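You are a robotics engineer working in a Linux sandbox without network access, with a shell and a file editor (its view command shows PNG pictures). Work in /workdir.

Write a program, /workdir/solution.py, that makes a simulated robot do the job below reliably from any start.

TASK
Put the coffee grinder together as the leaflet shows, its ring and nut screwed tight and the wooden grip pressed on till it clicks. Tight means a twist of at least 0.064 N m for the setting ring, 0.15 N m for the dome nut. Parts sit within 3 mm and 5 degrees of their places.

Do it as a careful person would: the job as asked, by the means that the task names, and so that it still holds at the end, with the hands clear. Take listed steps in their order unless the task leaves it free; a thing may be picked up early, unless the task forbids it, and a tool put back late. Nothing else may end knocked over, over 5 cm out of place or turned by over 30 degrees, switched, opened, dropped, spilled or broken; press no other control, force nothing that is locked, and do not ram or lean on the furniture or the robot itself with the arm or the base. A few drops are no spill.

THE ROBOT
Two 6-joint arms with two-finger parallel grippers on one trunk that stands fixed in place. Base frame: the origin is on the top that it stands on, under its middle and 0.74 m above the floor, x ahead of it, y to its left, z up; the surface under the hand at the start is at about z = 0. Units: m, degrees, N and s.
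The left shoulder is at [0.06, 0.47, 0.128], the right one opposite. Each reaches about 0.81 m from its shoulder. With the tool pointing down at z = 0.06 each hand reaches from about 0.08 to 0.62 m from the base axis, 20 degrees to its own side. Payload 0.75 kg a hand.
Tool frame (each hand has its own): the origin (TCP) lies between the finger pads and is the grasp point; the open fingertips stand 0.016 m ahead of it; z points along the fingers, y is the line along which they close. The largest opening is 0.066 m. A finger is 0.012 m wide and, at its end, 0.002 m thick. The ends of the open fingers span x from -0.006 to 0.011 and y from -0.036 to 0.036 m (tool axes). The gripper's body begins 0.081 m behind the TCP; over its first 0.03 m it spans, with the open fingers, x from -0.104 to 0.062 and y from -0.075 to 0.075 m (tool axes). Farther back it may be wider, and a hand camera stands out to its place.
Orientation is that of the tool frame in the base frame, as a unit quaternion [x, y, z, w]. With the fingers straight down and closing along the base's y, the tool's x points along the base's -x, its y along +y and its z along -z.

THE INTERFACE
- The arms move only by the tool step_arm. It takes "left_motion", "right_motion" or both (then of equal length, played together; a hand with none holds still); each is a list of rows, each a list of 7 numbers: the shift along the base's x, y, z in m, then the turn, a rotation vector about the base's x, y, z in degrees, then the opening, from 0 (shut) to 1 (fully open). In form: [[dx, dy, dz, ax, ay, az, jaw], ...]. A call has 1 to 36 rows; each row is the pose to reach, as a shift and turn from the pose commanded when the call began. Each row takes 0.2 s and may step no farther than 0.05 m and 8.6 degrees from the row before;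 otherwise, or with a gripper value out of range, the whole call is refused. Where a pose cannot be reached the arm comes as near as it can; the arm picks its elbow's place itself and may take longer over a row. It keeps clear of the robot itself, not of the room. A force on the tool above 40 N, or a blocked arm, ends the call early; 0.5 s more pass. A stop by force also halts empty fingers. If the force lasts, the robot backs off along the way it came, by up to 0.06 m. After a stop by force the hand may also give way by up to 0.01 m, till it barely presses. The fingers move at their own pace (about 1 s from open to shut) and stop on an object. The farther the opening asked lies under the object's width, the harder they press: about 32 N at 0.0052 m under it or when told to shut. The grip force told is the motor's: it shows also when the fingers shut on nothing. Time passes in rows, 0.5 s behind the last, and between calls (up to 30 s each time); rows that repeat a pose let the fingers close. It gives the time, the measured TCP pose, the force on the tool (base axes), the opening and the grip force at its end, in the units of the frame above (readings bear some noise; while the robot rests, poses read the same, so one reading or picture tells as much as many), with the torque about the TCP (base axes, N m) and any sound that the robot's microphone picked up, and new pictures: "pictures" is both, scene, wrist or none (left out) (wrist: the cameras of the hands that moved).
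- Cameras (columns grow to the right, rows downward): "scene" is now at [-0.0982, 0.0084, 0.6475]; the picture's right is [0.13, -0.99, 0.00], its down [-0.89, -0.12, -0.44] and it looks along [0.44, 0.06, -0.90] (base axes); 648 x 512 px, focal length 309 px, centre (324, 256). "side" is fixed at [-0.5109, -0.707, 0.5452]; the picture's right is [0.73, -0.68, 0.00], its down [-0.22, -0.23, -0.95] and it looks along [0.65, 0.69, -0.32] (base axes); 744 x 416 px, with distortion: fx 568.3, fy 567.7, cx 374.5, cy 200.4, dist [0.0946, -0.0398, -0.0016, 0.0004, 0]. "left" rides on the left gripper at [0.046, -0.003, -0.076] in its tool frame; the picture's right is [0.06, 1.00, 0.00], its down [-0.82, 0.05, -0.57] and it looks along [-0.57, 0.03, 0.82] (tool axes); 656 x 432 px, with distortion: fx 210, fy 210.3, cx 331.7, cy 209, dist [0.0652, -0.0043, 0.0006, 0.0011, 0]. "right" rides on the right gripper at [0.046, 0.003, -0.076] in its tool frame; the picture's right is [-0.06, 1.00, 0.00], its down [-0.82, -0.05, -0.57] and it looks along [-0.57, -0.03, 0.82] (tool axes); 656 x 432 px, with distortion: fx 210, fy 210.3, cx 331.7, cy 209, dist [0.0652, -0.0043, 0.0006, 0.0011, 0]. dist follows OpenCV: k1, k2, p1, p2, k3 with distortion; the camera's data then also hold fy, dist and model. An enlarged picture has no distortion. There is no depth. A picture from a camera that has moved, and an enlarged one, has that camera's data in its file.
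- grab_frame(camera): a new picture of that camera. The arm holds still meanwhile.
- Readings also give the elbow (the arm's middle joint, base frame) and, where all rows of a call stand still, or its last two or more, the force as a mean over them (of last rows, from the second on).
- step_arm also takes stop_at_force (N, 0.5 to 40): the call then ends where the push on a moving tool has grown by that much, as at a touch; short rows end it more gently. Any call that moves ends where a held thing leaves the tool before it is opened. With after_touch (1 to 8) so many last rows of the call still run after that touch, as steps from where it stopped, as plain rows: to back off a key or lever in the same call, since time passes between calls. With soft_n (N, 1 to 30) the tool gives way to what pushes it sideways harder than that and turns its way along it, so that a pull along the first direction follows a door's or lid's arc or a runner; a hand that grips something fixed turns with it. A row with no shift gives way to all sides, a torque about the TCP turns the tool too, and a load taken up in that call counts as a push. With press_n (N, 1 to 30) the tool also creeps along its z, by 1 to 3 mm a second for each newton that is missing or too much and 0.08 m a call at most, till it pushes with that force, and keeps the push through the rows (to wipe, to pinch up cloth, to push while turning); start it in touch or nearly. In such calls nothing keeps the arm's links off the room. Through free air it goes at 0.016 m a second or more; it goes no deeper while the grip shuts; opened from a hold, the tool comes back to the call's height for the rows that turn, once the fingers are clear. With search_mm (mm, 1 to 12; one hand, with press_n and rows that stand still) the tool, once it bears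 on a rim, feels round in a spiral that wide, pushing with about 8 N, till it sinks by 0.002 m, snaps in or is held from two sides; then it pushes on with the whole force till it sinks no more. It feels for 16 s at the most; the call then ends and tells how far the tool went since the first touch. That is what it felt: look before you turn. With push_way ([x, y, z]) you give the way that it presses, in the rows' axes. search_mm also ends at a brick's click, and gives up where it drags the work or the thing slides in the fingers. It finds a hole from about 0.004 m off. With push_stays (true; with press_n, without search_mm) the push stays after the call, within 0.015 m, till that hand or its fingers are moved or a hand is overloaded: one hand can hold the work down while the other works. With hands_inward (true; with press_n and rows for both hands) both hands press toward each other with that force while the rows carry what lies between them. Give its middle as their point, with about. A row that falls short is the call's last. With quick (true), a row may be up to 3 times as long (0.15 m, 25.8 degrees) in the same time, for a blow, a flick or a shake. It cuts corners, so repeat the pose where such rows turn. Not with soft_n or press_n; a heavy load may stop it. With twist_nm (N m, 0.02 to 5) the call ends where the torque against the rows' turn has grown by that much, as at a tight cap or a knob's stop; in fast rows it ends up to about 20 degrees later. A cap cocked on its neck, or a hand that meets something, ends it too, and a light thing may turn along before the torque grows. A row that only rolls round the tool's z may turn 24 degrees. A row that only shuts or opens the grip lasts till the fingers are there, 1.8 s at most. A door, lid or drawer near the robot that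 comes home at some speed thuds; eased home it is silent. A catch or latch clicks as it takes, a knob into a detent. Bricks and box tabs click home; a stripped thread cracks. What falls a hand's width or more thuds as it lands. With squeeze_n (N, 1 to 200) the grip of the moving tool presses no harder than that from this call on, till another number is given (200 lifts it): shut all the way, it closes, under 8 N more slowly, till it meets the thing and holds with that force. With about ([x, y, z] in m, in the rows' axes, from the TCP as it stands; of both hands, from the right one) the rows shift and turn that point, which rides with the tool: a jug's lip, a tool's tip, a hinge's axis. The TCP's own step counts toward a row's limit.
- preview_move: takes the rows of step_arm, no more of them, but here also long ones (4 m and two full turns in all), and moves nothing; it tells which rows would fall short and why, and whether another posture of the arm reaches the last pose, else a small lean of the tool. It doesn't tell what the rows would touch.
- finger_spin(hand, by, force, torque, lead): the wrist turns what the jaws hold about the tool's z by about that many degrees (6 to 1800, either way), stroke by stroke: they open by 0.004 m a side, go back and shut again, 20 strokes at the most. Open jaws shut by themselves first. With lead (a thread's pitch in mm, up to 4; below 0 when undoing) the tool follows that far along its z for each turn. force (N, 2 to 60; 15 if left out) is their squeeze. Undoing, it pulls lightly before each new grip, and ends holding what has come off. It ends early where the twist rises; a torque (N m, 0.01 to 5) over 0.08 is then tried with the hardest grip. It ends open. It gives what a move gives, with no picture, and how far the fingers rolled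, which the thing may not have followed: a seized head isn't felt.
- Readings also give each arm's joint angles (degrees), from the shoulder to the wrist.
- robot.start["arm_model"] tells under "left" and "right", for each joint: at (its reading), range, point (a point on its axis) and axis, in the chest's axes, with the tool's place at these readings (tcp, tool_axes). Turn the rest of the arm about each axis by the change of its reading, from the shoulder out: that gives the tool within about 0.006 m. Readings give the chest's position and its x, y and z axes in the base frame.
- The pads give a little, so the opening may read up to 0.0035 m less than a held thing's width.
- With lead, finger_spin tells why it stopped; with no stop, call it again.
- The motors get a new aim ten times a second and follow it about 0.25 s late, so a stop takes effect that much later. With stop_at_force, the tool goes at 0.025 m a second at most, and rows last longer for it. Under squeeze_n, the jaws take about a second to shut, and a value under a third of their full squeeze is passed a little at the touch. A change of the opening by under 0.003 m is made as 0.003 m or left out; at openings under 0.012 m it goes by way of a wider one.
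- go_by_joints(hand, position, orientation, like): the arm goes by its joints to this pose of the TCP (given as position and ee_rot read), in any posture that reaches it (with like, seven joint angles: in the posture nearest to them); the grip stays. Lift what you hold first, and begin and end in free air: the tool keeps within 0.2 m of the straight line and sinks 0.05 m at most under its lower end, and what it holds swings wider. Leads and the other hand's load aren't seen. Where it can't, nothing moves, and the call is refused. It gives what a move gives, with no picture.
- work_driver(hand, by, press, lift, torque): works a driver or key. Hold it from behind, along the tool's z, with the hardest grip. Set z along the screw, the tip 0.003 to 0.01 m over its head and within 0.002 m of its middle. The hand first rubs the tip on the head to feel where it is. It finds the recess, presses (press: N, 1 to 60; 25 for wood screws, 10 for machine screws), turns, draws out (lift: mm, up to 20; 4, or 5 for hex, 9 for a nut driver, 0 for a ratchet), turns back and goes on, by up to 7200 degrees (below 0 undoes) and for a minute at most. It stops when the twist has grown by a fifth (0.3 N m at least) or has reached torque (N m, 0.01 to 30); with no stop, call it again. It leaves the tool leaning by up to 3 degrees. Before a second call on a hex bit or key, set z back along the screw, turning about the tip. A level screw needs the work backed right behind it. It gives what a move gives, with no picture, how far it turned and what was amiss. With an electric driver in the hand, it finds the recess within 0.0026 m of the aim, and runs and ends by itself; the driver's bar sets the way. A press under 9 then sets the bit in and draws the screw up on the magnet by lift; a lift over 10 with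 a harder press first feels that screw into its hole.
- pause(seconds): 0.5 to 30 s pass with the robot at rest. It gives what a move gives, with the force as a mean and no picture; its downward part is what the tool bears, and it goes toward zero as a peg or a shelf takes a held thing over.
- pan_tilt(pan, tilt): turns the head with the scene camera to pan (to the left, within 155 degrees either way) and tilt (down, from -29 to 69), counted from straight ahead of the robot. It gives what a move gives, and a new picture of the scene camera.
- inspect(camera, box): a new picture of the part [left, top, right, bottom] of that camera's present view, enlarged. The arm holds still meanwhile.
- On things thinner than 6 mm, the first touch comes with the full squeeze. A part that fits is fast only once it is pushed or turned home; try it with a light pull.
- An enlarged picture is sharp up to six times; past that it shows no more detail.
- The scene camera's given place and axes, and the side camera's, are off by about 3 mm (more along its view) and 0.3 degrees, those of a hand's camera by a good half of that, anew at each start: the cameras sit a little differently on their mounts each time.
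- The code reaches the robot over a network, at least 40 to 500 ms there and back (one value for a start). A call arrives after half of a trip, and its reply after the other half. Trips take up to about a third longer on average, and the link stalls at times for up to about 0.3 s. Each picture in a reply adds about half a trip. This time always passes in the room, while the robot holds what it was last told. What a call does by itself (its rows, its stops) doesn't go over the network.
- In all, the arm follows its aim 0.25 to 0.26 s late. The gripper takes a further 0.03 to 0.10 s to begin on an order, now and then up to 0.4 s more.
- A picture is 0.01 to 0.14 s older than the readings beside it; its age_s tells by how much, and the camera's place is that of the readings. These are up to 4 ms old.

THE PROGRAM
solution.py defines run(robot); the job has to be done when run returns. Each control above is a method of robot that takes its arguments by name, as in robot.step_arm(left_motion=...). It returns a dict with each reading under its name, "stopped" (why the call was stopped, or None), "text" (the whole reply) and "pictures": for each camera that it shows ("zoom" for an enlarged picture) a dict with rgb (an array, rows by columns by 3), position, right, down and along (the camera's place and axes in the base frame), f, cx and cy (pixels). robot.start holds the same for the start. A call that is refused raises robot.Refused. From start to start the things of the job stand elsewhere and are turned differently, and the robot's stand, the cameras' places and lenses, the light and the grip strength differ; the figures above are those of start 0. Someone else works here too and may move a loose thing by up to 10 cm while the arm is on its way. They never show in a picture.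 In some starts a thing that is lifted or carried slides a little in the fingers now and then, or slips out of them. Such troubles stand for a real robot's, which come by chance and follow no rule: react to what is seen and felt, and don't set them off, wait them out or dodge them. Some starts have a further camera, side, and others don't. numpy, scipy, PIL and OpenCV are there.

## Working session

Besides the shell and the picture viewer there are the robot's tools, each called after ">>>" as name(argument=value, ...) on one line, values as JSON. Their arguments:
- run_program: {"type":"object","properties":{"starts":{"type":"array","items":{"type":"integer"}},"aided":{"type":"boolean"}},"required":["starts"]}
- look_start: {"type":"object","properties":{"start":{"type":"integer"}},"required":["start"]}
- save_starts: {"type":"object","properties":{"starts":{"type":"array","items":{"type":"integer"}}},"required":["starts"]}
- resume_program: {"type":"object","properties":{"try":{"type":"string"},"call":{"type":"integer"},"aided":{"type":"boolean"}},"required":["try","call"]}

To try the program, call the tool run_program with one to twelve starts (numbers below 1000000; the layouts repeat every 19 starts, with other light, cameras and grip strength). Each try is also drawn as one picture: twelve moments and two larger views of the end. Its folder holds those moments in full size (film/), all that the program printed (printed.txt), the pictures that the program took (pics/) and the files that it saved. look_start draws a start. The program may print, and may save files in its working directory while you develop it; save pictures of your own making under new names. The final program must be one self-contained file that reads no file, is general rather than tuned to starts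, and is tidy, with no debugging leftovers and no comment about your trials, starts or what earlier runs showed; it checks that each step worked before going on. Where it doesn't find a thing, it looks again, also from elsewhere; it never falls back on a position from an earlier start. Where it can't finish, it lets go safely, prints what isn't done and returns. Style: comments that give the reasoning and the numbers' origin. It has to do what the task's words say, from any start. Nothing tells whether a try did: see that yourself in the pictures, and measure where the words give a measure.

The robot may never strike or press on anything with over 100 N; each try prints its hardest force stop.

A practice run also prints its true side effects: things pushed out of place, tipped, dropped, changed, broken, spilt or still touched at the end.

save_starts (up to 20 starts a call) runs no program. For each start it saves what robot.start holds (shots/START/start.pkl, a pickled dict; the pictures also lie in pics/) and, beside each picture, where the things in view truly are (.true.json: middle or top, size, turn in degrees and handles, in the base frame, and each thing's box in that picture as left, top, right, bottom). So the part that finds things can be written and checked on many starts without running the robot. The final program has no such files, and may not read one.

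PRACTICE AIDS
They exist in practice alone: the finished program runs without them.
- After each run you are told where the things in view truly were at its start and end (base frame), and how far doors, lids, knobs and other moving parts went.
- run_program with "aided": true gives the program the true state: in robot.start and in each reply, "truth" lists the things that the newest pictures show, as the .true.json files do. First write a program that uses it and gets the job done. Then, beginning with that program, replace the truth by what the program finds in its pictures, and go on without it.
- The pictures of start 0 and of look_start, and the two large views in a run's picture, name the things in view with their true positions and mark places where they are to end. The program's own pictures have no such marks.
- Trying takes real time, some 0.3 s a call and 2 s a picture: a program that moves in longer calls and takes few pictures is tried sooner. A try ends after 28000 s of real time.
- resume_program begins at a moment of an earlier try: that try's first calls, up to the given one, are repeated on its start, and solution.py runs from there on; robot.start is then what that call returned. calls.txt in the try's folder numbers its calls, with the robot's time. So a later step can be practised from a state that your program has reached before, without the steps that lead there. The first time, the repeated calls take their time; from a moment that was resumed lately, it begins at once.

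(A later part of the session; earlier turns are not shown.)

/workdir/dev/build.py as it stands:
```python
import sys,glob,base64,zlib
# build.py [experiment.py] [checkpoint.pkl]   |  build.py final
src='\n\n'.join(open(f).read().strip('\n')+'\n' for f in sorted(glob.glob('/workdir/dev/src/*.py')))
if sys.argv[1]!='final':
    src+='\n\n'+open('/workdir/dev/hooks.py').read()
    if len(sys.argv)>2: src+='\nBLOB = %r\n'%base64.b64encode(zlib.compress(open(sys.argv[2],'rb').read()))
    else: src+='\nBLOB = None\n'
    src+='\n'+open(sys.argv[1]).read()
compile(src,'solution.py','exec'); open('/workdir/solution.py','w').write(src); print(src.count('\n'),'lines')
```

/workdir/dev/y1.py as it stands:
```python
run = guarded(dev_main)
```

```bash
cd /workdir/dev; cat src/80_steps.py src/90_run.py
```

```text
# ---------------------------------------------------------------------------------------------
# The steps of the leaflet
# ---------------------------------------------------------------------------------------------

TAIL = 0.085  # from the crank's hub to its pin
# Where a part's aim lies at each try (mm, and degrees for a keyed part). The first two trust the pictures.
DITHER = [(0, 0, 0), (0, 0, 0), (1.5, 0, -1.5), (-0.8, 1.3, 1.5), (-0.8, -1.3, 3)]


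def see_body(cell, arm):
    if not cell.look(arm, BODY) and not cell.look(None, BODY):
        cell.lose(BODY)
        raise Trouble('the body is not where it was')


def hold_fast(cell, arm):
    if not see_load(cell, arm):
        raise Trouble(f'the {arm.load} has turned in the fingers')


def put_drawer_in(cell):
    """The opening is only 1.4 mm wider than the drawer. So the drawer goes in askew, one corner
    first, is pushed against that side of the opening, and is straightened there."""
    if DRAWER in cell.mounted():
        return shut_drawer(cell)
    tell_front(cell)
    make_room(cell)
    arm, _ = fetch(cell, DRAWER, drawer_run(cell))
    back = pose((0, 0.0566, 0))

    def aim(out, up=0.0, aside=0.0, skew=0.0):
        return drawer_at(cell, out, up) @ back @ pose((aside, 0, 0), rz(skew)) @ inv(back) @ inv(cell.belief.values[DRAWER])

    def standing_out():
        return (DRAWER.hold - apply(inv(drawer_at(cell, 0)) @ cell.frame_of(DRAWER), DRAWER.hold))[1]

    # The drawer's back is over the body's base plate from 98 mm out, and meets the opening at 86 mm.
    arm.travel(aim(0.105, 0.03))
    hold_fast(cell, arm)
    see_body(cell, arm)
    arm.line(aim(0.094, 0.008), speed=0.05)
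    for side, further in ((1, 0), (-1, 0), (1, 1.5 * MM), (-1, 1.5 * MM)):
        hold_fast(cell, arm)
        skew, off = side * rad(8), side * (2.5 * MM + further)
        arm.line(aim(0.093, 0.5 * MM, -off, skew), speed=0.03, free=False)
        arm.settle(aim(0.093, 0.5 * MM, -off, skew), MM, (cell.belief.values[DRAWER] @ back)[:3, 3], 0.8 * MM, tries=3)
        for way in ((0.086, 0, -off, skew), (0.086, 0, off, skew), (0.084, 0, off, skew / 4), (0.078, 0, off / 2), (0.07, 0), (0.058, 0), (0.047, 0)):
            arm.line(aim(*way), speed=0.025, free=False)
            if standing_out() > way[0] + 0.006:
                break
        if standing_out() < 0.066:
            break
        arm.line(aim(0.094, 0.003), speed=0.03, free=False)
        cell.belief.loosen(BODY, spread([1.5, 1.5, 0], [0, 0, 1.5]))
        see_body(cell, arm)
    else:
        raise Trouble('the drawer does not go into its opening')
    out = standing_out()
    cell.hand_over(DRAWER, BODY, spread(1, 1))
    cell.belief.put(DRAWER, inv(cell.frame_of(BODY)) @ drawer_at(cell, out), spread([0.6, 2, 1], [3, 0.5, 1]))
    arm.grip(WIDEST)
    arm.line(shifted(arm.tool(), UP * 0.035 - cell.frame_of(BODY)[:3, 1] * 0.03), speed=0.06)
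    shut_drawer(cell)


def shut_drawer(cell):
    """Pushes on the knob with the fingertips nearly shut."""
    def standing_out():
        return -(inv(drawer_at(cell, 0)) @ cell.frame_of(DRAWER))[1, 3]

    options = []
    for arm, facing, lean in itertools.product(cell.arms, DRAWER.facings, rad(LEANS)):
        pusher = hand_at(np.array([0, -0.0625, 0.02]), facing, lean)
        frames = [drawer_at(cell, out, up) @ pusher for out, up in ((0, 0), (standing_out() + 0.01, 0), (standing_out() + 0.01, 0.03))]
        options.append((burden(cell, arm, frames, 0.005, (DRAWER,)) + abs(lean) + norm(gap(arm.tool(), frames[2])[3:]) / 2, arm, pusher))
    cost, arm, pusher = min(options, key=lambda option: option[0])
    if cost == np.inf:
        raise Trouble('no hand can shut the drawer')
    make_way(cell, arm)
    arm.travel(drawer_at(cell, standing_out() + 0.012, 0.035) @ pusher, 0.005)
    arm.line(drawer_at(cell, standing_out() + 0.012) @ pusher, speed=0.06)
    for out in (0.025, 0.01, *np.arange(0.002, -0.012, -0.003)):
        if out < standing_out():
            arm.line(drawer_at(cell, out) @ pusher, speed=0.04, free=False)
            if arm.miss(drawer_at(cell, out) @ pusher) @ cell.frame_of(BODY)[:3, 1] < (-0.0035 if out < 0 else -0.008):
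                break
    out = max(-(inv(drawer_at(cell, 0) @ pusher) @ arm.tool())[:3, 3] @ pusher[1, :3], 0)
    arm.line(drawer_at(cell, out + 0.012) @ pusher)
    arm.opening = WIDEST
    arm.line(drawer_at(cell, out + 0.04, 0.035) @ pusher)
    cell.belief.loosen(BODY, spread([1, 3, 0], [0, 0, 1.5], cell.frame_of(BODY)))
    cell.belief.put(DRAWER, inv(cell.frame_of(BODY)) @ drawer_at(cell, out), spread([0.6, 1.5, 0.3], 0.4))
    see_body(cell, arm)
    cell.look(arm, DRAWER)
    if standing_out() > 2.2 * MM:
        raise Trouble('the drawer is not shut')


def seat_of(cell, part, yaw, up=0.0):
    """A part's pose on its way down to its seat. Up high it is centred on the shaft's tip, since the
    shaft may lean till the hopper holds it; lower down on the body's axis."""
    if part is GRIP:
        return pose(apply(cell.frame_of(CRANK), (TAIL, 0, 0.008)) + UP * up, rz(yaw))
    body = cell.frame_of(BODY)
    place = apply(body, (0, 0, part.seat + up))
    if SHAFT in cell.mounted():
        tip = apply(cell.frame_of(SHAFT), (0, 0, SHAFT.height))
        place[:2] += (tip - place)[:2] * np.clip((part.seat + up - HOPPER.seat) / 0.06, 0, 1)
    return pose(place, rz(yaw_of(cell.frame_of(SHAFT) if part is CRANK else body) + yaw))


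def put_on(cell, part, mark=None, yaws=None, free=0.0, floor=-4 * MM, within=3 * MM):
    """Takes a part and lowers it onto its seat. The mark is the part by which it is aimed; it
    comes down by the height called free below the grinder's top before it can meet anything.
    Gives the arm, which still holds it."""
    clear = grinder_top(cell) - seat_of(cell, part, 0)[2, 3]
    goals = {yaw: [seat_of(cell, part, yaw, up) for up in (0, clear + 0.018)] for yaw in (part.yaws if yaws is None else yaws)}
    arm, yaw = fetch(cell, part, goals)
    play = {CRANK: rad(9), BURR: rad(2), HOPPER: rad(1.5)}.get(part, 0)

    def aim(up, stray=(0, 0, 0)):
        stray = dither + stray
        return shifted(seat_of(cell, part, yaw + stray[2] * play, up), stray * [MM, MM, 0]) @ inv(cell.belief.values[part])

    def feel_around(up, radius):
        # The shaft swings between the pads instead of sliding that way, till its cone meets the ring
        # burr and levers the foot to the middle. For that the hand has to go four times as far.
        across = unit(aim(0)[:3, 1] * (1, 1, 0))
        along = np.cross(UP, across) * (4 if part is SHAFT else 1)
        ring = [radius * (along * np.sin(angle) + across * np.cos(angle) + UP * np.sin(2 * angle) / 2) for angle in np.linspace(0, 2 * np.pi, 13)]
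        arm.follow([arm.joints_for(aim(up, stray)) for stray in ring], free=False)

    # It first stops short of the axis, where the camera sees past the part.
    dither = np.zeros(3)
    hover = shifted(aim(clear + 0.016), -0.02 * aim(0)[:3, 0] * [1, 1, 0])
    arm.travel(hover if arm.reaches(hover) else aim(clear + 0.016))
    up = clear - free + 0.004
    for attempt, dither in enumerate(np.array(DITHER)):
        hold_fast(cell, arm)
        see_body(cell, arm)
        if mark:
            see_crank(cell, arm) if mark is CRANK else cell.look(arm, mark)
        if part is SHAFT:  # the hand's camera looks along it and can't tell well how it hangs
            cell.look(None, SHAFT)
        if not attempt and free:
            arm.line(aim(clear + 0.008))
        arm.line(aim(up), speed=0.05, free=not attempt)
        arm.settle(aim(up), 0.7 * MM, cell.belief.values[part][:3, 3], tries=4)
        up = lower(cell, arm, aim, floor)
        for radius in (1.6, 2.6):
            if up > within:
                feel_around(up - 3 * MM, radius)
                up = lower(cell, arm, aim, floor)
        see_load(cell, arm)
        up = (cell.frame_of(part) - seat_of(cell, part, yaw))[2, 3]
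        if up < within:
            return arm
        up += 0.006
        arm.line(aim(up), speed=0.03, free=False)
        cell.belief.loosen(BODY, spread([0.5, 0.5, 0], [0, 0, 0.5]))
        if SHAFT in cell.mounted():
            cell.belief.loosen(SHAFT, spread(0, [0.3, 0.3, 10] if HOPPER in cell.mounted() else [1.5, 1.5, 10]))
    raise Trouble(f'the {part} does not go down onto its seat')


def leave_on(cell, arm, shift=0.6, lean=0.6):
    """Lets a part go on its seat, which centres it to within so many mm and degrees, and sees that it stays."""
    part = arm.load
    let_go(cell, arm, BODY, max(grinder_top(cell), cell.frame_of(part)[2, 3] + part.height) + 0.012)
    seat = seat_of(cell, GRIP, 0, MM) if part is GRIP else cell.frame_of(BODY) @ pose(UP * part.seat, rz(yaw_of(cell.belief.values[part])))
    cell.belief.put(part, inv(cell.frame_of(BODY)) @ seat, spread([shift, shift, 0.7], [lean, lean, 3]))
    if not cell.look(arm, part, least=0.35) and not cell.look(None, part, least=0.35):
        cell.lose(part)
        raise Trouble(f'the {part} is not on its seat')


def put_burr_in(cell):
    leave_on(cell, put_on(cell, BURR, free=0.009))


def put_shaft_in(cell):
    leave_on(cell, put_on(cell, SHAFT, BURR, rad(ALL_ROUND), free=0.019), lean=1.5)


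def put_spring_on(cell):
    leave_on(cell, put_on(cell, SPRING, SHAFT), shift=1, lean=1.5)


def put_hopper_on(cell):
    leave_on(cell, put_on(cell, HOPPER, SHAFT, free=0.03), shift=0.4, lean=0.3)
    cell.belief.put(SHAFT, pose(UP * SHAFT.seat, rz(yaw_of(cell.belief.values[SHAFT]))), spread(0.4, [0.25, 0.25, 15]))


def put_ring_on(cell):
    leave_on(cell, put_on(cell, RING, SHAFT))


def put_washer_on(cell):
    leave_on(cell, put_on(cell, WASHER, SHAFT))


def put_spacer_on(cell):
    leave_on(cell, put_on(cell, SPACER, SHAFT))


def put_crank_on(cell):
    """The crank has to point where the other hand can hold it for the nut. If none of the square's
    four ways does, the shaft is turned first."""
    def choices(turn):
        cranks = {yaw: seat_of(cell, CRANK, yaw - turn) for yaw in SHAFT.yaws}
        goals = {yaw: [crank, shifted(crank, UP * 0.035)] for yaw, crank in cranks.items() if best_hold(cell, crank)}
        return [yaw for yaw, goal in goals.items() if any(burden(cell, arm, [each @ grasp for each in goal], CRANK.width + LOOSE, (CRANK,)) < 1.5
                                                          for (_, _, grasp), arm in itertools.product(grasps(CRANK), cell.arms))]

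    arm = nearest_arm(cell)
    for _ in range(3):
        make_way(cell, arm)
        arm.travel(on_axis(arm, apply(cell.frame_of(SHAFT), (0, 0, SHAFT.height + 0.012)), 0) @ pose((-0.025, 0, 0)), WIDEST)
        cell.belief.loosen(SHAFT, spread(0, [0, 0, 30]))
        see_body(cell, arm)
        cell.look(arm, SHAFT)
        yaws = choices(0)
        if yaws:
            arm = put_on(cell, CRANK, SHAFT, yaws, floor=-1 * MM)
            let_go(cell, arm, BODY, grinder_top(cell) + 0.02)
            return see_crank(cell, arm)
        turn = max(rad([45, 30, 60, 15, 75]), key=lambda turn: len(choices(turn)))
        flats = wrap(yaw_of(on_axis(arm, cell.frame_of(SHAFT)[:3, 3], 0)) - yaw_of(cell.frame_of(SHAFT)), np.pi / 2)
        spin(cell, arm, SHAFT, 0.118, flats, turn)
    raise Trouble('there is no way to put the crank on')


def see_crank(cell, arm):
    """The crank may swing round with the shaft. Till the nut is tight it may also droop by 13 degrees."""
    yaw = yaw_of(cell.belief.values[CRANK])
    play = 0.25 if NUT in cell.mounted() and cell.belief.values[NUT][2, 3] < NUT.seat - 0.005 else 1
    for droop, swing in ((0, 8), (6, 8), (12, 8), (0, 30), (10, 30), (0, 90)):
        cell.belief.put(CRANK, pose(UP * CRANK.seat, rz(yaw) @ ry(rad(droop * play))), spread([0.7, 0.7, play], [2 * play, 2.5 * play, swing], rz(yaw)))
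        if cell.look(arm, CRANK, least=0.5):
            if GRIP in cell.mounted():
                cell.belief.put(GRIP, inv(cell.frame_of(BODY)) @ seat_of(cell, GRIP, 0), spread(1, 1))
            return
    raise Trouble('the crank is not seen on the shaft')


def put_nut_on(cell):
    leave_on(cell, put_on(cell, NUT, SHAFT), lean=1.5)


# Screwing

STROKE = rad(140)  # the last joint rolls this far to either side


def nearest_arm(cell):
    return min(cell.arms, key=lambda arm: norm(arm.shoulder - cell.frame_of(BODY)[:3, 3]))


def on_axis(arm, point, roll):
    """The tool pointing down with its tips at a point and its last joint at the given angle. The axis
    of that joint passes a millimetre beside the point, so that the part lies well on the pads."""
    frame = pose(point + UP * GRIP_POINT[2], ry(np.pi))
    return frame @ pose(axes=rz(roll - arm.side * arm.joints_for(frame)[5])) @ pose((-MM, 0, 0))


def spin(cell, arm, part, height, roll, angle):
    """Takes the shaft, or the nut on it, at a height on that part, and turns it gently clockwise with all that it carries."""
    def aim(up, roll):
        return on_axis(arm, apply(cell.frame_of(part), UP * (height + up)), roll)

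    arm.travel(aim(0.045, roll), part.width + LOOSE)
    see_body(cell, arm)
    cell.look(arm, part)
    arm.line(aim(0, roll), speed=0.05)
    arm.settle(aim(0, roll), MM, (0, 0, GRIP_POINT[2]), MM, tries=4)
    arm.grip(0, 15)
    arm.send([arm.command @ pose(axes=rz(each)) for each in angle * (1 - np.cos(np.linspace(0, np.pi, 4 + int(angle / rad(5))))) / 2])
    arm.grip(part.width + LOOSE)
    arm.line(aim(0.045, arm.roll()), speed=0.07)
    for each in {SHAFT, CRANK, NUT, GRIP} & {*cell.mounted()}:
        cell.belief.put(each, pose(axes=rz(-angle)) @ cell.belief.values[each], spread(0.5, [0.4, 0.4, 5]))


def wind(arm, tight):
    """One clockwise stroke. Tells whether the twist has come to the tight one."""
    width = arm.width()
    while arm.roll() < STROKE - rad(8):
        if arm.turn(STROKE - arm.roll(), twist_nm=0.08):
            break
        # That stop also comes by chance, so the twist is felt in small steps. Its readings scatter by 0.04 N m.
        twists = []
        while arm.roll() < STROKE + rad(15) and (len(twists) < 4 or max(twists[-3:]) > 0.08):
            arm.turn(rad(3))
            twists.append(arm.twist())
            if np.sum(np.array(twists[-3:]) > tight) > 1:
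                return True
            if arm.width() < width - 3 * MM:
                raise Trouble('the fingers have slipped off')
    return False


def screw_down(cell, arm, part, home, pitch, tight, squeeze):
    """Turns a part down its thread, stroke by stroke, till it is tight near the height called home.
    Its height is counted from the turns, which is finer than one picture tells it."""
    def aim(up, roll=-STROKE):
        return on_axis(arm, apply(cell.frame_of(part), part.hold + UP * up), roll)

    height = min(cell.belief.values[part][2, 3], part.seat)
    arm.travel(aim(grinder_top(cell) + 0.012 - cell.frame_of(part)[2, 3]), part.width + LOOSE)
    see_body(cell, arm)
    cell.look(arm, part)
    for _ in range(14):
        arm.line(aim(0), speed=0.05)
        arm.settle(aim(0), MM, (0, 0, GRIP_POINT[2]), MM, tries=4)
        arm.grip(0, squeeze)
        if abs(arm.width() - part.width + 1.5 * MM) > 4 * MM:
            raise Trouble(f'the fingers missed the {part}')
        arm.send([shifted(arm.command, -UP * 3 * MM)])  # the thread draws the part down
        is_tight = wind(arm, tight)
        height = max(height - pitch * (arm.roll() + STROKE) / (2 * np.pi), home)
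        arm.grip(part.width + LOOSE)
        arm.resume()
        arm.follow(arm.between([arm.joints(), arm.joints_for(aim(MM, arm.roll() if is_tight else -STROKE))]))
        cell.belief.put(part, pose(UP * height), spread([0.5, 0.5, 0.3], 0.5))
        cell.look(arm, part, least=0.35)
        if is_tight and height < (home + part.seat) / 2:
            cell.belief.put(part, pose(UP * home), spread([0.5, 0.5, 0.4], 0.4))
            return
        if is_tight:
            arm.follow(arm.between([arm.joints(), arm.joints_for(aim(MM))]))
    raise Trouble(f'the {part} does not come tight')


def rise(cell, arm):
    arm.line(shifted(arm.tool(), UP * (grinder_top(cell) + 0.015 - apply(arm.tool(), GRIP_POINT)[2])), speed=0.07)


def tighten_ring(cell):
    arm = nearest_arm(cell)
    make_way(cell, arm)
    screw_down(cell, arm, RING, 0.1392, 1.5 * MM, tight=0.14, squeeze=18)
    rise(cell, arm)


def best_hold(cell, crank):
    """How one hand can hold the crank's tail from the side while the other turns the nut over it.
    Gives both arms and the holding tool's pose on the crank, or None."""
    options = []
    for turner, holder in itertools.permutations(cell.arms):
        rolls = [on_axis(turner, apply(cell.frame_of(BODY), UP * NUT.seat), roll) for roll in np.linspace(-STROKE, STROKE, 9)]
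        cost = burden(cell, turner, [rolls[4], shifted(rolls[4], UP * 0.03)], NUT.width + LOOSE, PARTS)
        swept = np.concatenate([turner.balls(turner.joints_for(each), NUT.width + LOOSE)[-40:] for each in rolls])
        for lean, skew in itertools.product(rad([-70, 70, -60, -80]), rad([0, 15, -15, 30, -30])):
            hold = backed(hand_at(np.array([TAIL, 0, 0.004]), np.pi * (lean > 0) + skew, lean), -0.004)
            frames = [crank @ hold, shifted(crank @ hold, -UP * 0.02), backed(crank @ hold, 0.04)]
            total = cost + burden(cell, holder, frames, 0.04, (CRANK,)) + abs(skew)
            if total < np.inf:
                balls = holder.balls(holder.joints_for(frames[0]), 0.022)
                apart = np.min(norm(balls[:, None, :3] - swept[:, :3], axis=2) - balls[:, 3:] - swept[:, 3])
                options += [(total + max(0.03 - apart, 0) * 100, turner, holder, hold)] * bool(apart > 0.008)
    return min(options, key=lambda option: option[0])[1:] if options else None


def level_crank(cell):
    return pose(apply(cell.frame_of(BODY), UP * CRANK.seat), rz(yaw_of(cell.frame_of(CRANK))))


def come_beside(arm, frame, opening):
    """With the hand held level the joints sag otherwise, so the first move may end a centimetre off."""
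    arm.travel(frame, opening)
    arm.settle(frame, 3 * MM, height=3 * MM, tries=8)


def tighten_nut(cell):
    """The shaft turns freely, so the other hand holds the crank, level, against the twist."""
    way = best_hold(cell, level_crank(cell))
    if not way:
        raise Trouble('no hand can hold the crank')
    turner, holder, hold = way
    planned = level_crank(cell)

    def at_tail(crank):
        return shifted(planned @ hold, apply(crank, (TAIL, 0, 0.004)) - apply(planned, (TAIL, 0, 0.004)))

    make_way(cell, holder)
    come_beside(holder, backed(at_tail(cell.frame_of(CRANK)), 0.04), 0.04)
    see_crank(cell, holder)
    if norm(gap(planned, level_crank(cell))[3:]) > rad(15):
        raise Trouble('the crank has swung round')
    holder.line(at_tail(cell.frame_of(CRANK)), speed=0.05)
    holder.settle(at_tail(cell.frame_of(CRANK)), 2 * MM)
    holder.grip(0, 15)
    if not 0.016 < holder.width() < 0.025:
        raise Trouble('the fingers missed the crank')
    goal = at_tail(level_crank(cell))
    holder.line(goal, speed=0.04, free=False)
    holder.line(shifted(goal, -UP * holder.miss(goal)[2]), speed=0.04, free=False)
    cell.belief.put(CRANK, inv(cell.frame_of(BODY)) @ level_crank(cell), spread(0.7, [1, 2, 2]))
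    screw_down(cell, turner, NUT, 0.1773, MM, tight=0.27, squeeze=200)
    rise(cell, turner)
    holder.grip(0.04)
    holder.line(backed(holder.tool(), 0.04), speed=0.06)
    holder.park()


# The wooden grip

def swing_crank(cell, yaw):
    """Turns the crank to a direction on the body by its nut; clockwise only, which can't loosen that."""
    arm = nearest_arm(cell)
    for _ in range(5):
        angle = (yaw_of(cell.belief.values[CRANK]) - yaw + rad(3)) % (2 * np.pi) - rad(3)
        if angle < rad(3):
            return
        angle = min(angle, 2 * STROKE)
        make_way(cell, arm)
        spin(cell, arm, NUT, NUT.hold[2], -angle / 2, angle)
        arm.park()
        see_crank(cell, None)
    raise Trouble('the crank does not stay where it is turned to')


def best_pinch(cell, crank):
    """How a hand can come from the side, with one finger over the grip and one under the crank.
    Gives the cost, the arm and the tool's pose on the crank."""
    options = []
    for arm, skew, side, rise in itertools.product(cell.arms, rad(np.arange(-90, 91, 15)), (1, -1), rad([0, 8])):
        axes = rz(np.pi + skew) @ ry(np.pi / 2 + rise) @ rz(side * np.pi / 2)
        pinch = pose((TAIL, 0, 0.0225) - axes @ (GRIP_POINT - (0, 0, 0.004)), axes)
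        cost = burden(cell, arm, [crank @ backed(pinch, away) for away in (0, 0.025, 0.05)], WIDEST, (CRANK, GRIP))
        options.append((cost + abs(skew) / 3 + 4 * rise, arm, pinch))
    return min(options, key=lambda option: option[0])


def put_grip_on(cell):
    """First the crank is turned, if need be, to where the grip can be put on and pressed."""
    def cost(turn):
        crank = level_crank(cell) @ pose(axes=rz(-turn))
        goals = {yaw: [crank @ pose((TAIL, 0, up), rz(yaw)) for up in (0.008, 0.045)] for yaw in GRIP.yaws}
        pinch = best_pinch(cell, crank)[0]
        return pinch + 1.5 * (turn > 0) + (0 if pinch < np.inf and best_way(cell, GRIP, goals, (CRANK,)) else 3)

    turn = min(rad(np.arange(0, 360, 30)), key=cost) if cost(0) > 1.5 else 0
    swing_crank(cell, yaw_of(cell.belief.values[CRANK]) - turn)
    cell.snaps = 0
    leave_on(cell, put_on(cell, GRIP, CRANK, floor=-1 * MM, within=4.5 * MM), shift=1, lean=1.5)


def press_grip(cell):
    """The grip and the crank's tail are squeezed together, so that the press doesn't tip the grinder."""
    if cell.snaps:
        return
    cost, arm, pinch = best_pinch(cell, level_crank(cell))
    if cost == np.inf:
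        raise Trouble('no hand can press the grip')
    make_way(cell, arm)
    come_beside(arm, backed(cell.frame_of(CRANK) @ pinch, 0.05), WIDEST)
    see_crank(cell, arm)
    arm.line(cell.frame_of(CRANK) @ pinch, speed=0.05)
    arm.settle(cell.frame_of(CRANK) @ pinch, 1.5 * MM)
    arm.grip(0)
    arm.send([arm.command] * 3)
    arm.grip(WIDEST)
    arm.line(backed(arm.tool(), 0.05), speed=0.06)
    see_crank(cell, arm)
    if not cell.snaps:
        raise Trouble('the grip has not clicked')


def finish(cell):
    """Turns the crank as in the leaflet's last picture, and sees that the parts which show are in place."""
    swing_crank(cell, 0)
    make_way(cell)
    see_body(cell, None)
    missing = [str(part) for part in (HOPPER, NUT, GRIP) if not cell.look(None, part, least=0.35)]
    if missing:
        raise Trouble(f'the {" and the ".join(missing)} cannot be seen in place')


# Each step with the part that it puts on, if any.
STEPS = [('drawer in', put_drawer_in, None), ('ring burr in', put_burr_in, BURR), ('shaft in', put_shaft_in, SHAFT),
         ('spring on', put_spring_on, SPRING), ('hopper on', put_hopper_on, HOPPER), ('setting ring on', put_ring_on, RING),
         ('setting ring tight', tighten_ring, None), ('washer on', put_washer_on, WASHER), ('spacer on', put_spacer_on, SPACER),
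         ('crank on', put_crank_on, CRANK), ('dome nut on', put_nut_on, NUT), ('dome nut tight', tighten_nut, None),
         ('wooden grip on', put_grip_on, GRIP), ('wooden grip pressed', press_grip, None), ('last check', finish, None)]
# ---------------------------------------------------------------------------------------------
# The whole job
# ---------------------------------------------------------------------------------------------

def back_off(cell):
    """After trouble: lets go of the grinder, lifts any load clear of it and takes the hands out of the way."""
    for arm in sorted(cell.arms, key=lambda arm: lean_of(arm.tool()), reverse=True):
        arm.resume()
        if arm.load is BODY:
            cell.hand_over(BODY, None, spread(3, 3))
        with contextlib.suppress(Trouble):
            if arm.load:
                lift_clear(cell, arm)
            elif arm.room([arm.joints()])[0] < 0.01:
                arm.grip(max(arm.opening, arm.width() + LOOSE))
                arm.line(backed(arm.tool(), 0.04), speed=0.06)
    make_way(cell)


def put_down(cell, but=None):
    """Empties the hands, standing each part on its foot if the grasp allows."""
    for arm in cell.arms:
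        part = arm.load
        if part and part is not but:
            back, spots = inv(cell.belief.values[part]), free_spots(cell, part)[:200:2]
            socket = [apply(cell.frame_of(BOARD), ON_BOARD[SHAFT])] if BOARD in cell.things() else []
            goals = (goal for tilt in part.tilts for spot in (socket if part is SHAFT and not tilt else spots)
                     for goal in on_table(part, spot, YAWS, tilt).values() if is_handy(goal[0] @ back))
            goal = next((goal for goal in goals if burden(cell, arm, [each @ back for each in goal], arm.width() + LOOSE, (part,)) < 2), None)
            if goal is None:
                raise Trouble(f'there is no place to put the {part} down')
            set_down(cell, arm, shifted(goal[0], -UP * 0.002))


def stand_up(cell):
    """Brings what has fallen over back onto its foot. The shaft is taken as it lies."""
    for part, _ in itertools.product(cell.things(), range(4)):
        if part is not SHAFT and not is_upright(cell.frame_of(part)):
            turn_up(cell, part)


def attempt(cell, step, part=None):
    """Does a step, unless its part is on already. After trouble it sorts things out and begins anew."""
    troubles = []
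    while True:
        try:
            if troubles:
                back_off(cell)
                survey(cell)
                put_down(cell, but=SHAFT)  # it is safer in the hand
                stand_up(cell)
            return None if part in cell.mounted() else step(cell)
        except Trouble as trouble:
            print(f'Trouble: {trouble}.')
            troubles.append(str(trouble))
            if troubles.count(troubles[-1]) > trouble.patience or len(troubles) > 11:
                raise


def run(robot):
    cell, left_to_do = Cell(robot), list(STEPS)
    try:
        for arm in cell.arms:
            cell.learn_mount(arm)
        attempt(cell, survey)
        while left_to_do:
            attempt(cell, *left_to_do[0][1:])
            del left_to_do[0]
        print('The grinder is put together.')
    except (Trouble, robot.Refused):
        for tidy in (back_off, put_down, make_way):
            with contextlib.suppress(Trouble, robot.Refused):
                tidy(cell)
        print('Not done:', ', '.join(step[0] for step in left_to_do))
```

```bash
cd /workdir/dev; cat src/70_hands.py; python3 build.py y1.py; (timeout 250 python3 dry.py 0 4 9 13 2>&1 | tail -30)
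```

```text
# ---------------------------------------------------------------------------------------------
# Taking and leaving
# ---------------------------------------------------------------------------------------------

SPARE, LOOSE = 0.016, 0.010  # how much wider than a part the fingers open to take it, and to let it go
LEANS = (0, 15, -15, 30, -30, 45)
YAWS = rad(np.arange(0, 360, 30))
KEEP_OUT = 0.105  # a hand needs this much room from the grinder's axis to take something off the table


def backed(frame, distance):
    return shifted(frame, -distance * frame[:3, 2])


def burden(cell, arm, frames, opening, without=()):
    """How awkward it is for the hand to be at these poses: near things, or near the end of a joint's
    range. Infinite where it can't be. Only the fingertips may come right down to the table."""
    path = []
    for frame in frames:
        path.append(arm.joints_for(frame))
        if np.any((path[-1] < LOWEST) | (path[-1] > HIGHEST)):
            return np.inf
    balls = np.array([arm.balls(q, min(opening, WIDEST)) for q in path])
    if np.min(balls[..., 2] - 1.25 * balls[..., 3]) < -MM:
        return np.inf
    room = cell.distance(balls, (TABLE, *cell.arms, *without))
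    spare = np.minimum(path - LOWEST, HIGHEST - path) / rad([5, 10, 25, 10, 12, 40])
    strain = np.sum(np.maximum(1 - spare, 0) ** 2, axis=1).max() + 0.05 * abs(path[0][5])
    return strain + np.mean(np.maximum(1 - room / 0.012, 0) ** 2) * 4 if room.min() > MM else np.inf


def is_handy(frame, slope=0.3):
    """Whether the hand points down within 60 degrees, with its fingers closing about level."""
    return frame[2, 2] < -0.49 and abs(frame[2, 1]) < slope


def dip(lean):
    """A leaning fingertip has one corner lower."""
    return max(6.1 * np.sin(lean), -4 * np.sin(lean)) * MM


def grasps(part, edges=False):
    """Ways to take a part, the plainest first: a cost, the tool's pose on the part as the fingers shut,
    and its pose afterwards. A hand that is tipped to one side pulls the part straight between its pads."""
    options = []
    for hold, tip in [(part.holds[0], tip) for tip in rad([0, 9, -9])] + [(hold, 0) for hold in part.edges * edges]:
        for lean, facing in itertools.product(rad(LEANS[:-1] if part is SHAFT else LEANS), hold.facings):
            held = hand_at(hold.point + UP * dip(lean), facing, lean)
            cost = abs(lean) / rad(30) + 2.5 * bool(tip) + 2 * (hold is not part.holds[0])
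            options.append((cost, held @ pose(GRIP_POINT, rx(tip)) @ pose(-GRIP_POINT), held))
    return sorted(options, key=lambda option: option[0])


def fallen_grasps(part, frame):
    """The same for a part that has fallen over. The hand comes from its top end or from its foot. Square to
    its axis the fingers reach 3 mm deeper, or they would have it by their very tips; the hopper has no room for that.
    The shaft is taken where it balances, since its cone would swing it round between the pads."""
    options = []
    for lean in rad(np.arange(-180, 180, 7.5)):
        point, _, facings = part.holds[int(np.cos(lean) < 0 or part is SHAFT)]
        point = np.r_[point[:2], max(point[2], 3 * MM + dip(lean))]
        if len(facings) > 8:
            facings = rad(ALL_ROUND) + bearing(frame[2])
        for facing in facings if part is not HOPPER or abs(np.cos(lean)) > 0.49 else ():
            held = backed(hand_at(point, facing, lean), -3 * MM * np.sin(lean) ** 4)
            tool = frame @ held
            if is_handy(tool, 0.6):
                options.append(((np.pi - lean_of(tool)) / rad(45) + 8 * abs(tool[2, 1]), held, held))
    return sorted(options, key=lambda option: option[0])


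def way_out(frame, part, grasp):
    """The direction in which an open hand leaves a part, and how far the part reaches beyond the
    fingertips that way. It goes up from a part that stands, and back along its fingers from a fallen one."""
    out = UP if is_upright(frame) else -(frame @ grasp)[:3, 2]
    return out, max(np.max((apply(frame, part.hull) - apply(frame @ grasp, GRIP_POINT)) @ out), 0.01)


def best_way(cell, part, goals, without=(), limit=np.inf, edges=False):
    """The easiest way to take a part and bring it to one of the goals, which are lists of its poses.
    Gives the arm, the grasp's two poses and the goal's key, or None."""
    frame, known = cell.frame_of(part), {}
    least, best = limit, None
    for (cost, grasp, held), arm in itertools.product(grasps(part, edges) if is_upright(frame) else fallen_grasps(part, frame), cell.arms):
        if cost >= least:
            break
        keys = [key for key, goal in goals.items() if is_handy(goal[0] @ held)]
        out, above = way_out(frame, part, grasp)
        picks = [shifted(frame @ grasp, shift) for shift in (out * 0.002, out * 0.015, out * (above + 0.03), UP * 0.03)]
        cost += 1.5 * sum(failure[:2] == (part, arm) and norm(rotvec(failure[2].T @ grasp[:3, :3])) < rad(25) for failure in cell.failed)
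        cost += burden(cell, arm, picks, part.width_at(grasp) + SPARE, (part, *without)) if keys else np.inf
        for key in keys:
            if cost >= least:
                break
            puts = [each @ held for each in goals[key]]
            same = (arm, *np.round(puts[0].ravel(), 3))  # a round part comes to the same pose in many ways
            if same not in known:
                known[same] = burden(cell, arm, puts, part.width_at(grasp) + LOOSE, (part, *without)) + 4 * abs(puts[0][2, 1])
            if cost + known[same] < least:
                least, best = cost + known[same], (arm, (grasp, held), key)
    return best


def make_way(cell, *busy):
    for arm in cell.arms:
        if arm not in busy:
            arm.park()


def close_on(cell, arm, part, grasp, held):
    """Comes down on a part, looking twice on the way, and shuts the fingers."""
    def aim(up):
        return shifted(cell.frame_of(part) @ grasp, out * up)

    def is_there(doubt):
        cell.belief.loosen(part, spread([doubt, doubt, 0], [0, 0, doubt * (1.3 if part is BODY else 4.5)]), part.shape.middle)
        return cell.look(arm, part, least=min(0.4, part.shows - 0.1))

    width, (out, above) = part.width_at(grasp), way_out(cell.frame_of(part), part, grasp)
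    make_way(cell, arm)
    cell.failed.append((part, arm, grasp[:3, :3]))  # should the part be needed again, another grasp is tried first
    arm.travel(aim(above + 0.03), width + SPARE)
    for up, doubts in ((above + 0.008, [1.5]), (2 * MM, [0, 2])):  # the first fit may have caught a shadow
        if not any(is_there(doubt) for doubt in doubts):
            cell.lose(part)
            raise Trouble(f'the {part} is not where it was')
        if not arm.line(aim(up), speed=0.06):
            raise Trouble(f'the {arm} met something over the {part}')
    arm.settle(aim(0), 1.5 * MM, height=1.2 * MM)
    cell.handled.add(part)
    arm.grip(0)
    if abs(arm.width() - width + 1.5 * MM) > 5 * MM:
        arm.grip(width + SPARE)
        arm.line(aim(above + 0.03))
        cell.lose(part)
        raise Trouble(f'the fingers missed the {part}')
    cell.hand_over(part, arm, spread([1, 1, 0.7], [2, 2, 4]))
    cell.belief.loosen(part, spread(0, [deg(norm(gap(grasp, held)[3:])), 0, 0]), part.hold)
    cell.presume(part, inv(held), [9, 0.4, 9], [1.5, 9, 9])  # the fingers centre what they take


def see_load(cell, arm):
    """Sees how the part lies in the hand. It may have slid, swung between the pads and rolled about its own axis."""
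    part = arm.load
    for shift, turn in ((1.3, [0.7, 2.5, 1.5]), (3, [1, 7, 6])):
        frame = cell.belief.values[part]
        cell.belief.loosen(part, spread([shift, 0.2, shift], turn) + spread(0, [0, 0, 4], frame), apply(inv(frame), GRIP_POINT))
        if cell.look(arm, part, least=0.4):
            return True
    return False


def lift_clear(cell, arm):
    """Lifts the load off any peg, socket or shaft that it is on."""
    frame = cell.frame_of(arm.load)
    on_grinder = norm((frame - cell.frame_of(BODY))[:2, 3]) < 0.1 and frame[2, 3] > 0.05
    arm.line(shifted(arm.tool(), UP * max(grinder_top(cell) + 0.01 - frame[2, 3] if on_grinder else 0.032, 0)), speed=0.05, free=not on_grinder)


def take(cell, arm, part, grasp):
    close_on(cell, arm, part, *grasp)
    lift_clear(cell, arm)
    see_load(cell, arm)


def grinder_top(cell):
    return max(cell.frame_of(part)[2, 3] + part.height for part in (BODY, *cell.mounted()))


def lower(cell, arm, aim, floor):
    """Lowers the load in short strides till it bears on something. The arm is soft, so a stride
    presses with a few newtons only; in free air it trails by up to 4 mm and reads up to 4 N.
    aim(up) is the tool's pose with the load that high over its place. Gives the height reached."""
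    def height():
        return (arm.tool() @ cell.belief.values[arm.load] - aim(0) @ cell.belief.values[arm.load])[2, 3]

    up = height()
    while up > floor:
        up = max(up - 0.005, floor)
        arm.line(aim(up), speed=0.03, free=False)
        if height() - up > 0.005 or height() - up > 0.002 and arm.bears() > 6.5:
            break
    return height()


def let_go(cell, arm, carrier, clear):
    """Opens the fingers and lifts their tips to a height."""
    part = arm.load
    cell.hand_over(part, carrier, spread([0.7, 0.7, 1], 1.5))
    arm.grip(arm.width() + LOOSE)
    if not is_upright(cell.frame_of(part)):
        arm.line(backed(arm.tool(), 0.025), speed=0.05)
    arm.line(shifted(arm.tool(), UP * max(clear - apply(arm.tool(), GRIP_POINT)[2], 0.02)), speed=0.07)


def footprint(blocks, frame=np.eye(4)):
    """Blocks as upright rods that fill them: x, y, the top's height and the radius."""
    rods = []
    for x, y, z, a, b, h, r in blocks:
        grid = [np.linspace(r - half, half - r, int((half - r) / 0.008) + 1 + (half > r)) for half in (a, b)]
        rods += [(x + u, y + v, z + h, r) for u, v in itertools.product(*grid)]
    rods = np.array(rods)
    return np.column_stack([apply(frame, rods[:, :3]), rods[:, 3]])


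def footprints(cell):
    """Those of all that stands on the table, with the robot and the clutter under the key None."""
    loose = [part for part in cell.things() if cell.carriers[part] is None]
    return {None: footprint(np.r_[ROBOT_BLOCKS, cell.clutter])} | {part: footprint(part.blocks, cell.frame_of(part)) for part in loose}


def free_spots(cell, part, bodies=()):
    """Places on the table with room around the part, clear of the grinder's poses, the handiest first."""
    rods = np.concatenate([rods for thing, rods in footprints(cell).items() if thing is not part])
    radius = norm(((part.hull - part.shape.middle) @ cell.frame_of(part)[:3, :3].T)[:, :2], axis=1).max()
    spots = []
    for x, y in itertools.product(np.arange(0.08, 0.5, 0.02), np.arange(-0.3, 0.56, 0.02)):
        room = np.min(np.hypot(rods[:, 0] - x, rods[:, 1] - y) - rods[:, 3] - 0.3 * rods[:, 2]) - radius
        apart = min(norm(body[:2, 3] - (x, y)) for body in (cell.frame_of(BODY), *bodies)) - radius
        near, far = sorted(norm(arm.shoulder[:2] - (x, y)) for arm in cell.arms)
        if room > 0.004 and apart > KEEP_OUT and 0.2 < near < 0.55:
            tight = max(0.04 - room, 0) * 6 + max(0.015 - room, 0) * 30 + max(KEEP_OUT + 0.02 - apart, 0) * 10
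            spots.append((tight + max(far - 0.56, 0) + norm(cell.frame_of(part)[:2, 3] - (x, y)) / 2, x, y))
    return [np.array([x, y, 0]) for _, x, y in sorted(spots)]


def set_down(cell, arm, frame):
    """Puts the load on the table, or the shaft, which can't stand by itself, into its socket."""
    part = arm.load
    deep = 0.02 * (part is SHAFT and is_upright(frame))

    def aim(up):
        return shifted(cell.frame_of(BOARD) @ on_board if deep else frame, UP * up) @ inv(cell.belief.values[part])

    on_board = inv(cell.frame_of(BOARD)) @ frame if deep else None
    arm.travel(aim(deep + 0.03))
    see_load(cell, arm)
    if deep:
        cell.look(arm, BOARD)
    arm.line(aim(deep + 0.008), speed=0.06)
    if deep:
        arm.settle(aim(deep + 0.008), MM, cell.belief.values[part][:3, 3])
    if lower(cell, arm, aim, -3 * MM) > 0.012:
        raise Trouble(f'the {part} does not come down')
    let_go(cell, arm, None, apply(frame, part.hull)[:, 2].max() + 0.025)
    now = cell.frame_of(part)
    if is_upright(frame):
        cell.presume(part, pose((*now[:2, 3], frame[2, 3]), rz(yaw_of(now))), [9, 9, 0.3], [0.2, 0.2, 9])
    else:  # it may roll
        cell.belief.loosen(part, spread([4, 4, 1], [4, 4, 8]) + spread(0, [0, 0, 15], now), part.shape.middle)
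    if not cell.look(arm, part, least=0.4 if is_upright(frame) else part.shows):
        cell.lose(part)
        raise Trouble(f'the {part} did not stay where it was put')


def resting(part, spot, axes):
    """The pose of a part that rests with its middle over a spot."""
    return pose(spot - axes @ part.shape.middle * (1, 1, 0) - UP * np.min(part.shape.corners @ axes[2]), axes)


def on_table(part, spot, yaws=YAWS, tilt=0):
    """Goals for setting a part down. Their keys are the yaw and, for a part that isn't on its foot,
    how it is rolled. It mustn't be propped up by a tab."""
    heights = {roll: resting(part, spot, ry(tilt) @ rz(roll))[2, 3] for roll in (rad(ALL_ROUND) if tilt else [0])}
    rolls = [roll for roll, height in heights.items() if height < min(heights.values()) + MM]
    return {(yaw, roll): [shifted(resting(part, spot, rz(yaw) @ ry(tilt) @ rz(roll)), UP * up) for up in (0.002, 0.03)]
            for yaw in yaws for roll in rolls}


def carry(cell, part, places, way):
    arm, grasp, key = way
    take(cell, arm, part, grasp)
    set_down(cell, arm, shifted(places[key][0], -UP * 0.002))


def could_bring(cell, part, frame, goals, limit=4):
    with cell.supposing(part, frame):
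        return best_way(cell, part, goals, limit=limit) is not None


def move_aside(cell, part, goals, bodies=()):
    """Stands a part on a free spot from which it can be brought to one of the goals. If the body is yet
    to be slid, that spot is clear of the given poses, and any such spot does at a pinch."""
    spots = free_spots(cell, part, bodies)
    for choosy, spot in itertools.product((True, False)[:1 + bool(bodies)], spots[:30] + spots[30::3] + spots[31::3]):
        if not best_way(cell, part, on_table(part, spot), edges=True):
            continue
        yaws = YAWS
        if choosy:
            with cell.supposing(BODY, bodies[-1] if bodies else cell.frame_of(BODY)):
                good = [yaw for yaw in (YAWS if part.repeats else YAWS[:1]) if could_bring(cell, part, resting(part, spot, rz(yaw)), goals)]
            yaws = YAWS if good and not part.repeats else good
        places = on_table(part, spot, yaws)
        if way := best_way(cell, part, places, edges=True):
            return carry(cell, part, places, way)
    raise Trouble(f'neither hand can move the {part}')


def turn_up(cell, part, goals=None):
    """At the table a hand can turn a fallen part by a good right angle. If that doesn't bring it onto its
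    foot, it is laid on its side, or at least elsewhere, so that the next move gets it further."""
    spots, now = free_spots(cell, part), lean_of(cell.frame_of(part))
    tilts = [tilt for tilt in part.tilts[part is SHAFT:] if now - rad(115) < tilt < now + rad(20)]
    for tilt, spot in itertools.product(tilts, spots[:6] + spots[6:200:8]):
        places = on_table(part, spot, YAWS, tilt)
        further = goals or on_table(part, spot, YAWS, part.tilts[int(tilt > rad(100))])
        while way := best_way(cell, part, places):
            if not tilt or could_bring(cell, part, places[way[2]][0], further, 5):
                return carry(cell, part, places, way)
            places = {key: place for key, place in places.items() if key[0] != way[2][0]}
    raise Trouble(f'neither hand can stand the {part} up')


def fetch(cell, part, goals):
    """Takes a part so that it can be brought to one of the goals, by way of the table if need be.
    Gives the arm and the goal's key."""
    for arm in cell.arms:
        if arm.load is part:
            back = inv(cell.belief.values[part])
            return arm, min(goals, key=lambda key: burden(cell, arm, [each @ back for each in goals[key]], arm.width() + LOOSE, (part,)))
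    for _ in range(3):
        way = best_way(cell, part, goals)
        if way:
            take(cell, way[0], part, way[1])
            return way[0], way[2]
        (move_aside if is_upright(cell.frame_of(part)) else turn_up)(cell, part, goals)
    raise Trouble(f'neither hand can bring the {part} to its place')
2732 lines
0 (0.35,0.11,-63) body:l0 DRAG(0.31,0.07,177) drawer:l-15 burr:l-30 shaft:r30 spring:r30 hopper:l30 ring:l-15 washer:l15 spacer:r45 crank:l30 nut:l0 pr0.0 grip:l15 pr0.0 SPINnut | 550s cpu 16
4 (0.37,0.14,-82) crank:l-30 ASIDE(0.12,0.16,150) spacer:l-15 ASIDE(0.14,0.08,90) body:l0 DRAG(0.27,0.05,178) drawer:l-15 burr:l0 shaft:r15 spring:l0 hopper:l0 ring:l0 washer:r15 spacer:l30 crank:l30 nut:l15 pr0.0 grip:r15 pr0.0 SPINnut | 582s cpu 43
9 (0.32,0.08,-84) body:l0 DRAG(0.33,0.09,-124) drawer:l-15 burr:l0 shaft:r30 spring:r30 hopper:l0 ring:l30 washer:l30 spacer:r30 crank:l15 nut:r30 pr0.1 grip:l15 pr0.1 SPINnut | 559s cpu 12
13 (0.33,0.20,119) body:l0 DRAG(0.21,0.15,99) drawer:l45/ burr:l-15 shaft:l15 spring:l0 hopper:l0 ring:l0 washer:l0 spacer:l15 crank:r30 nut:l30 pr0.1 grip:r30 pr0.1 SPINnut | 538s cpu 17
```

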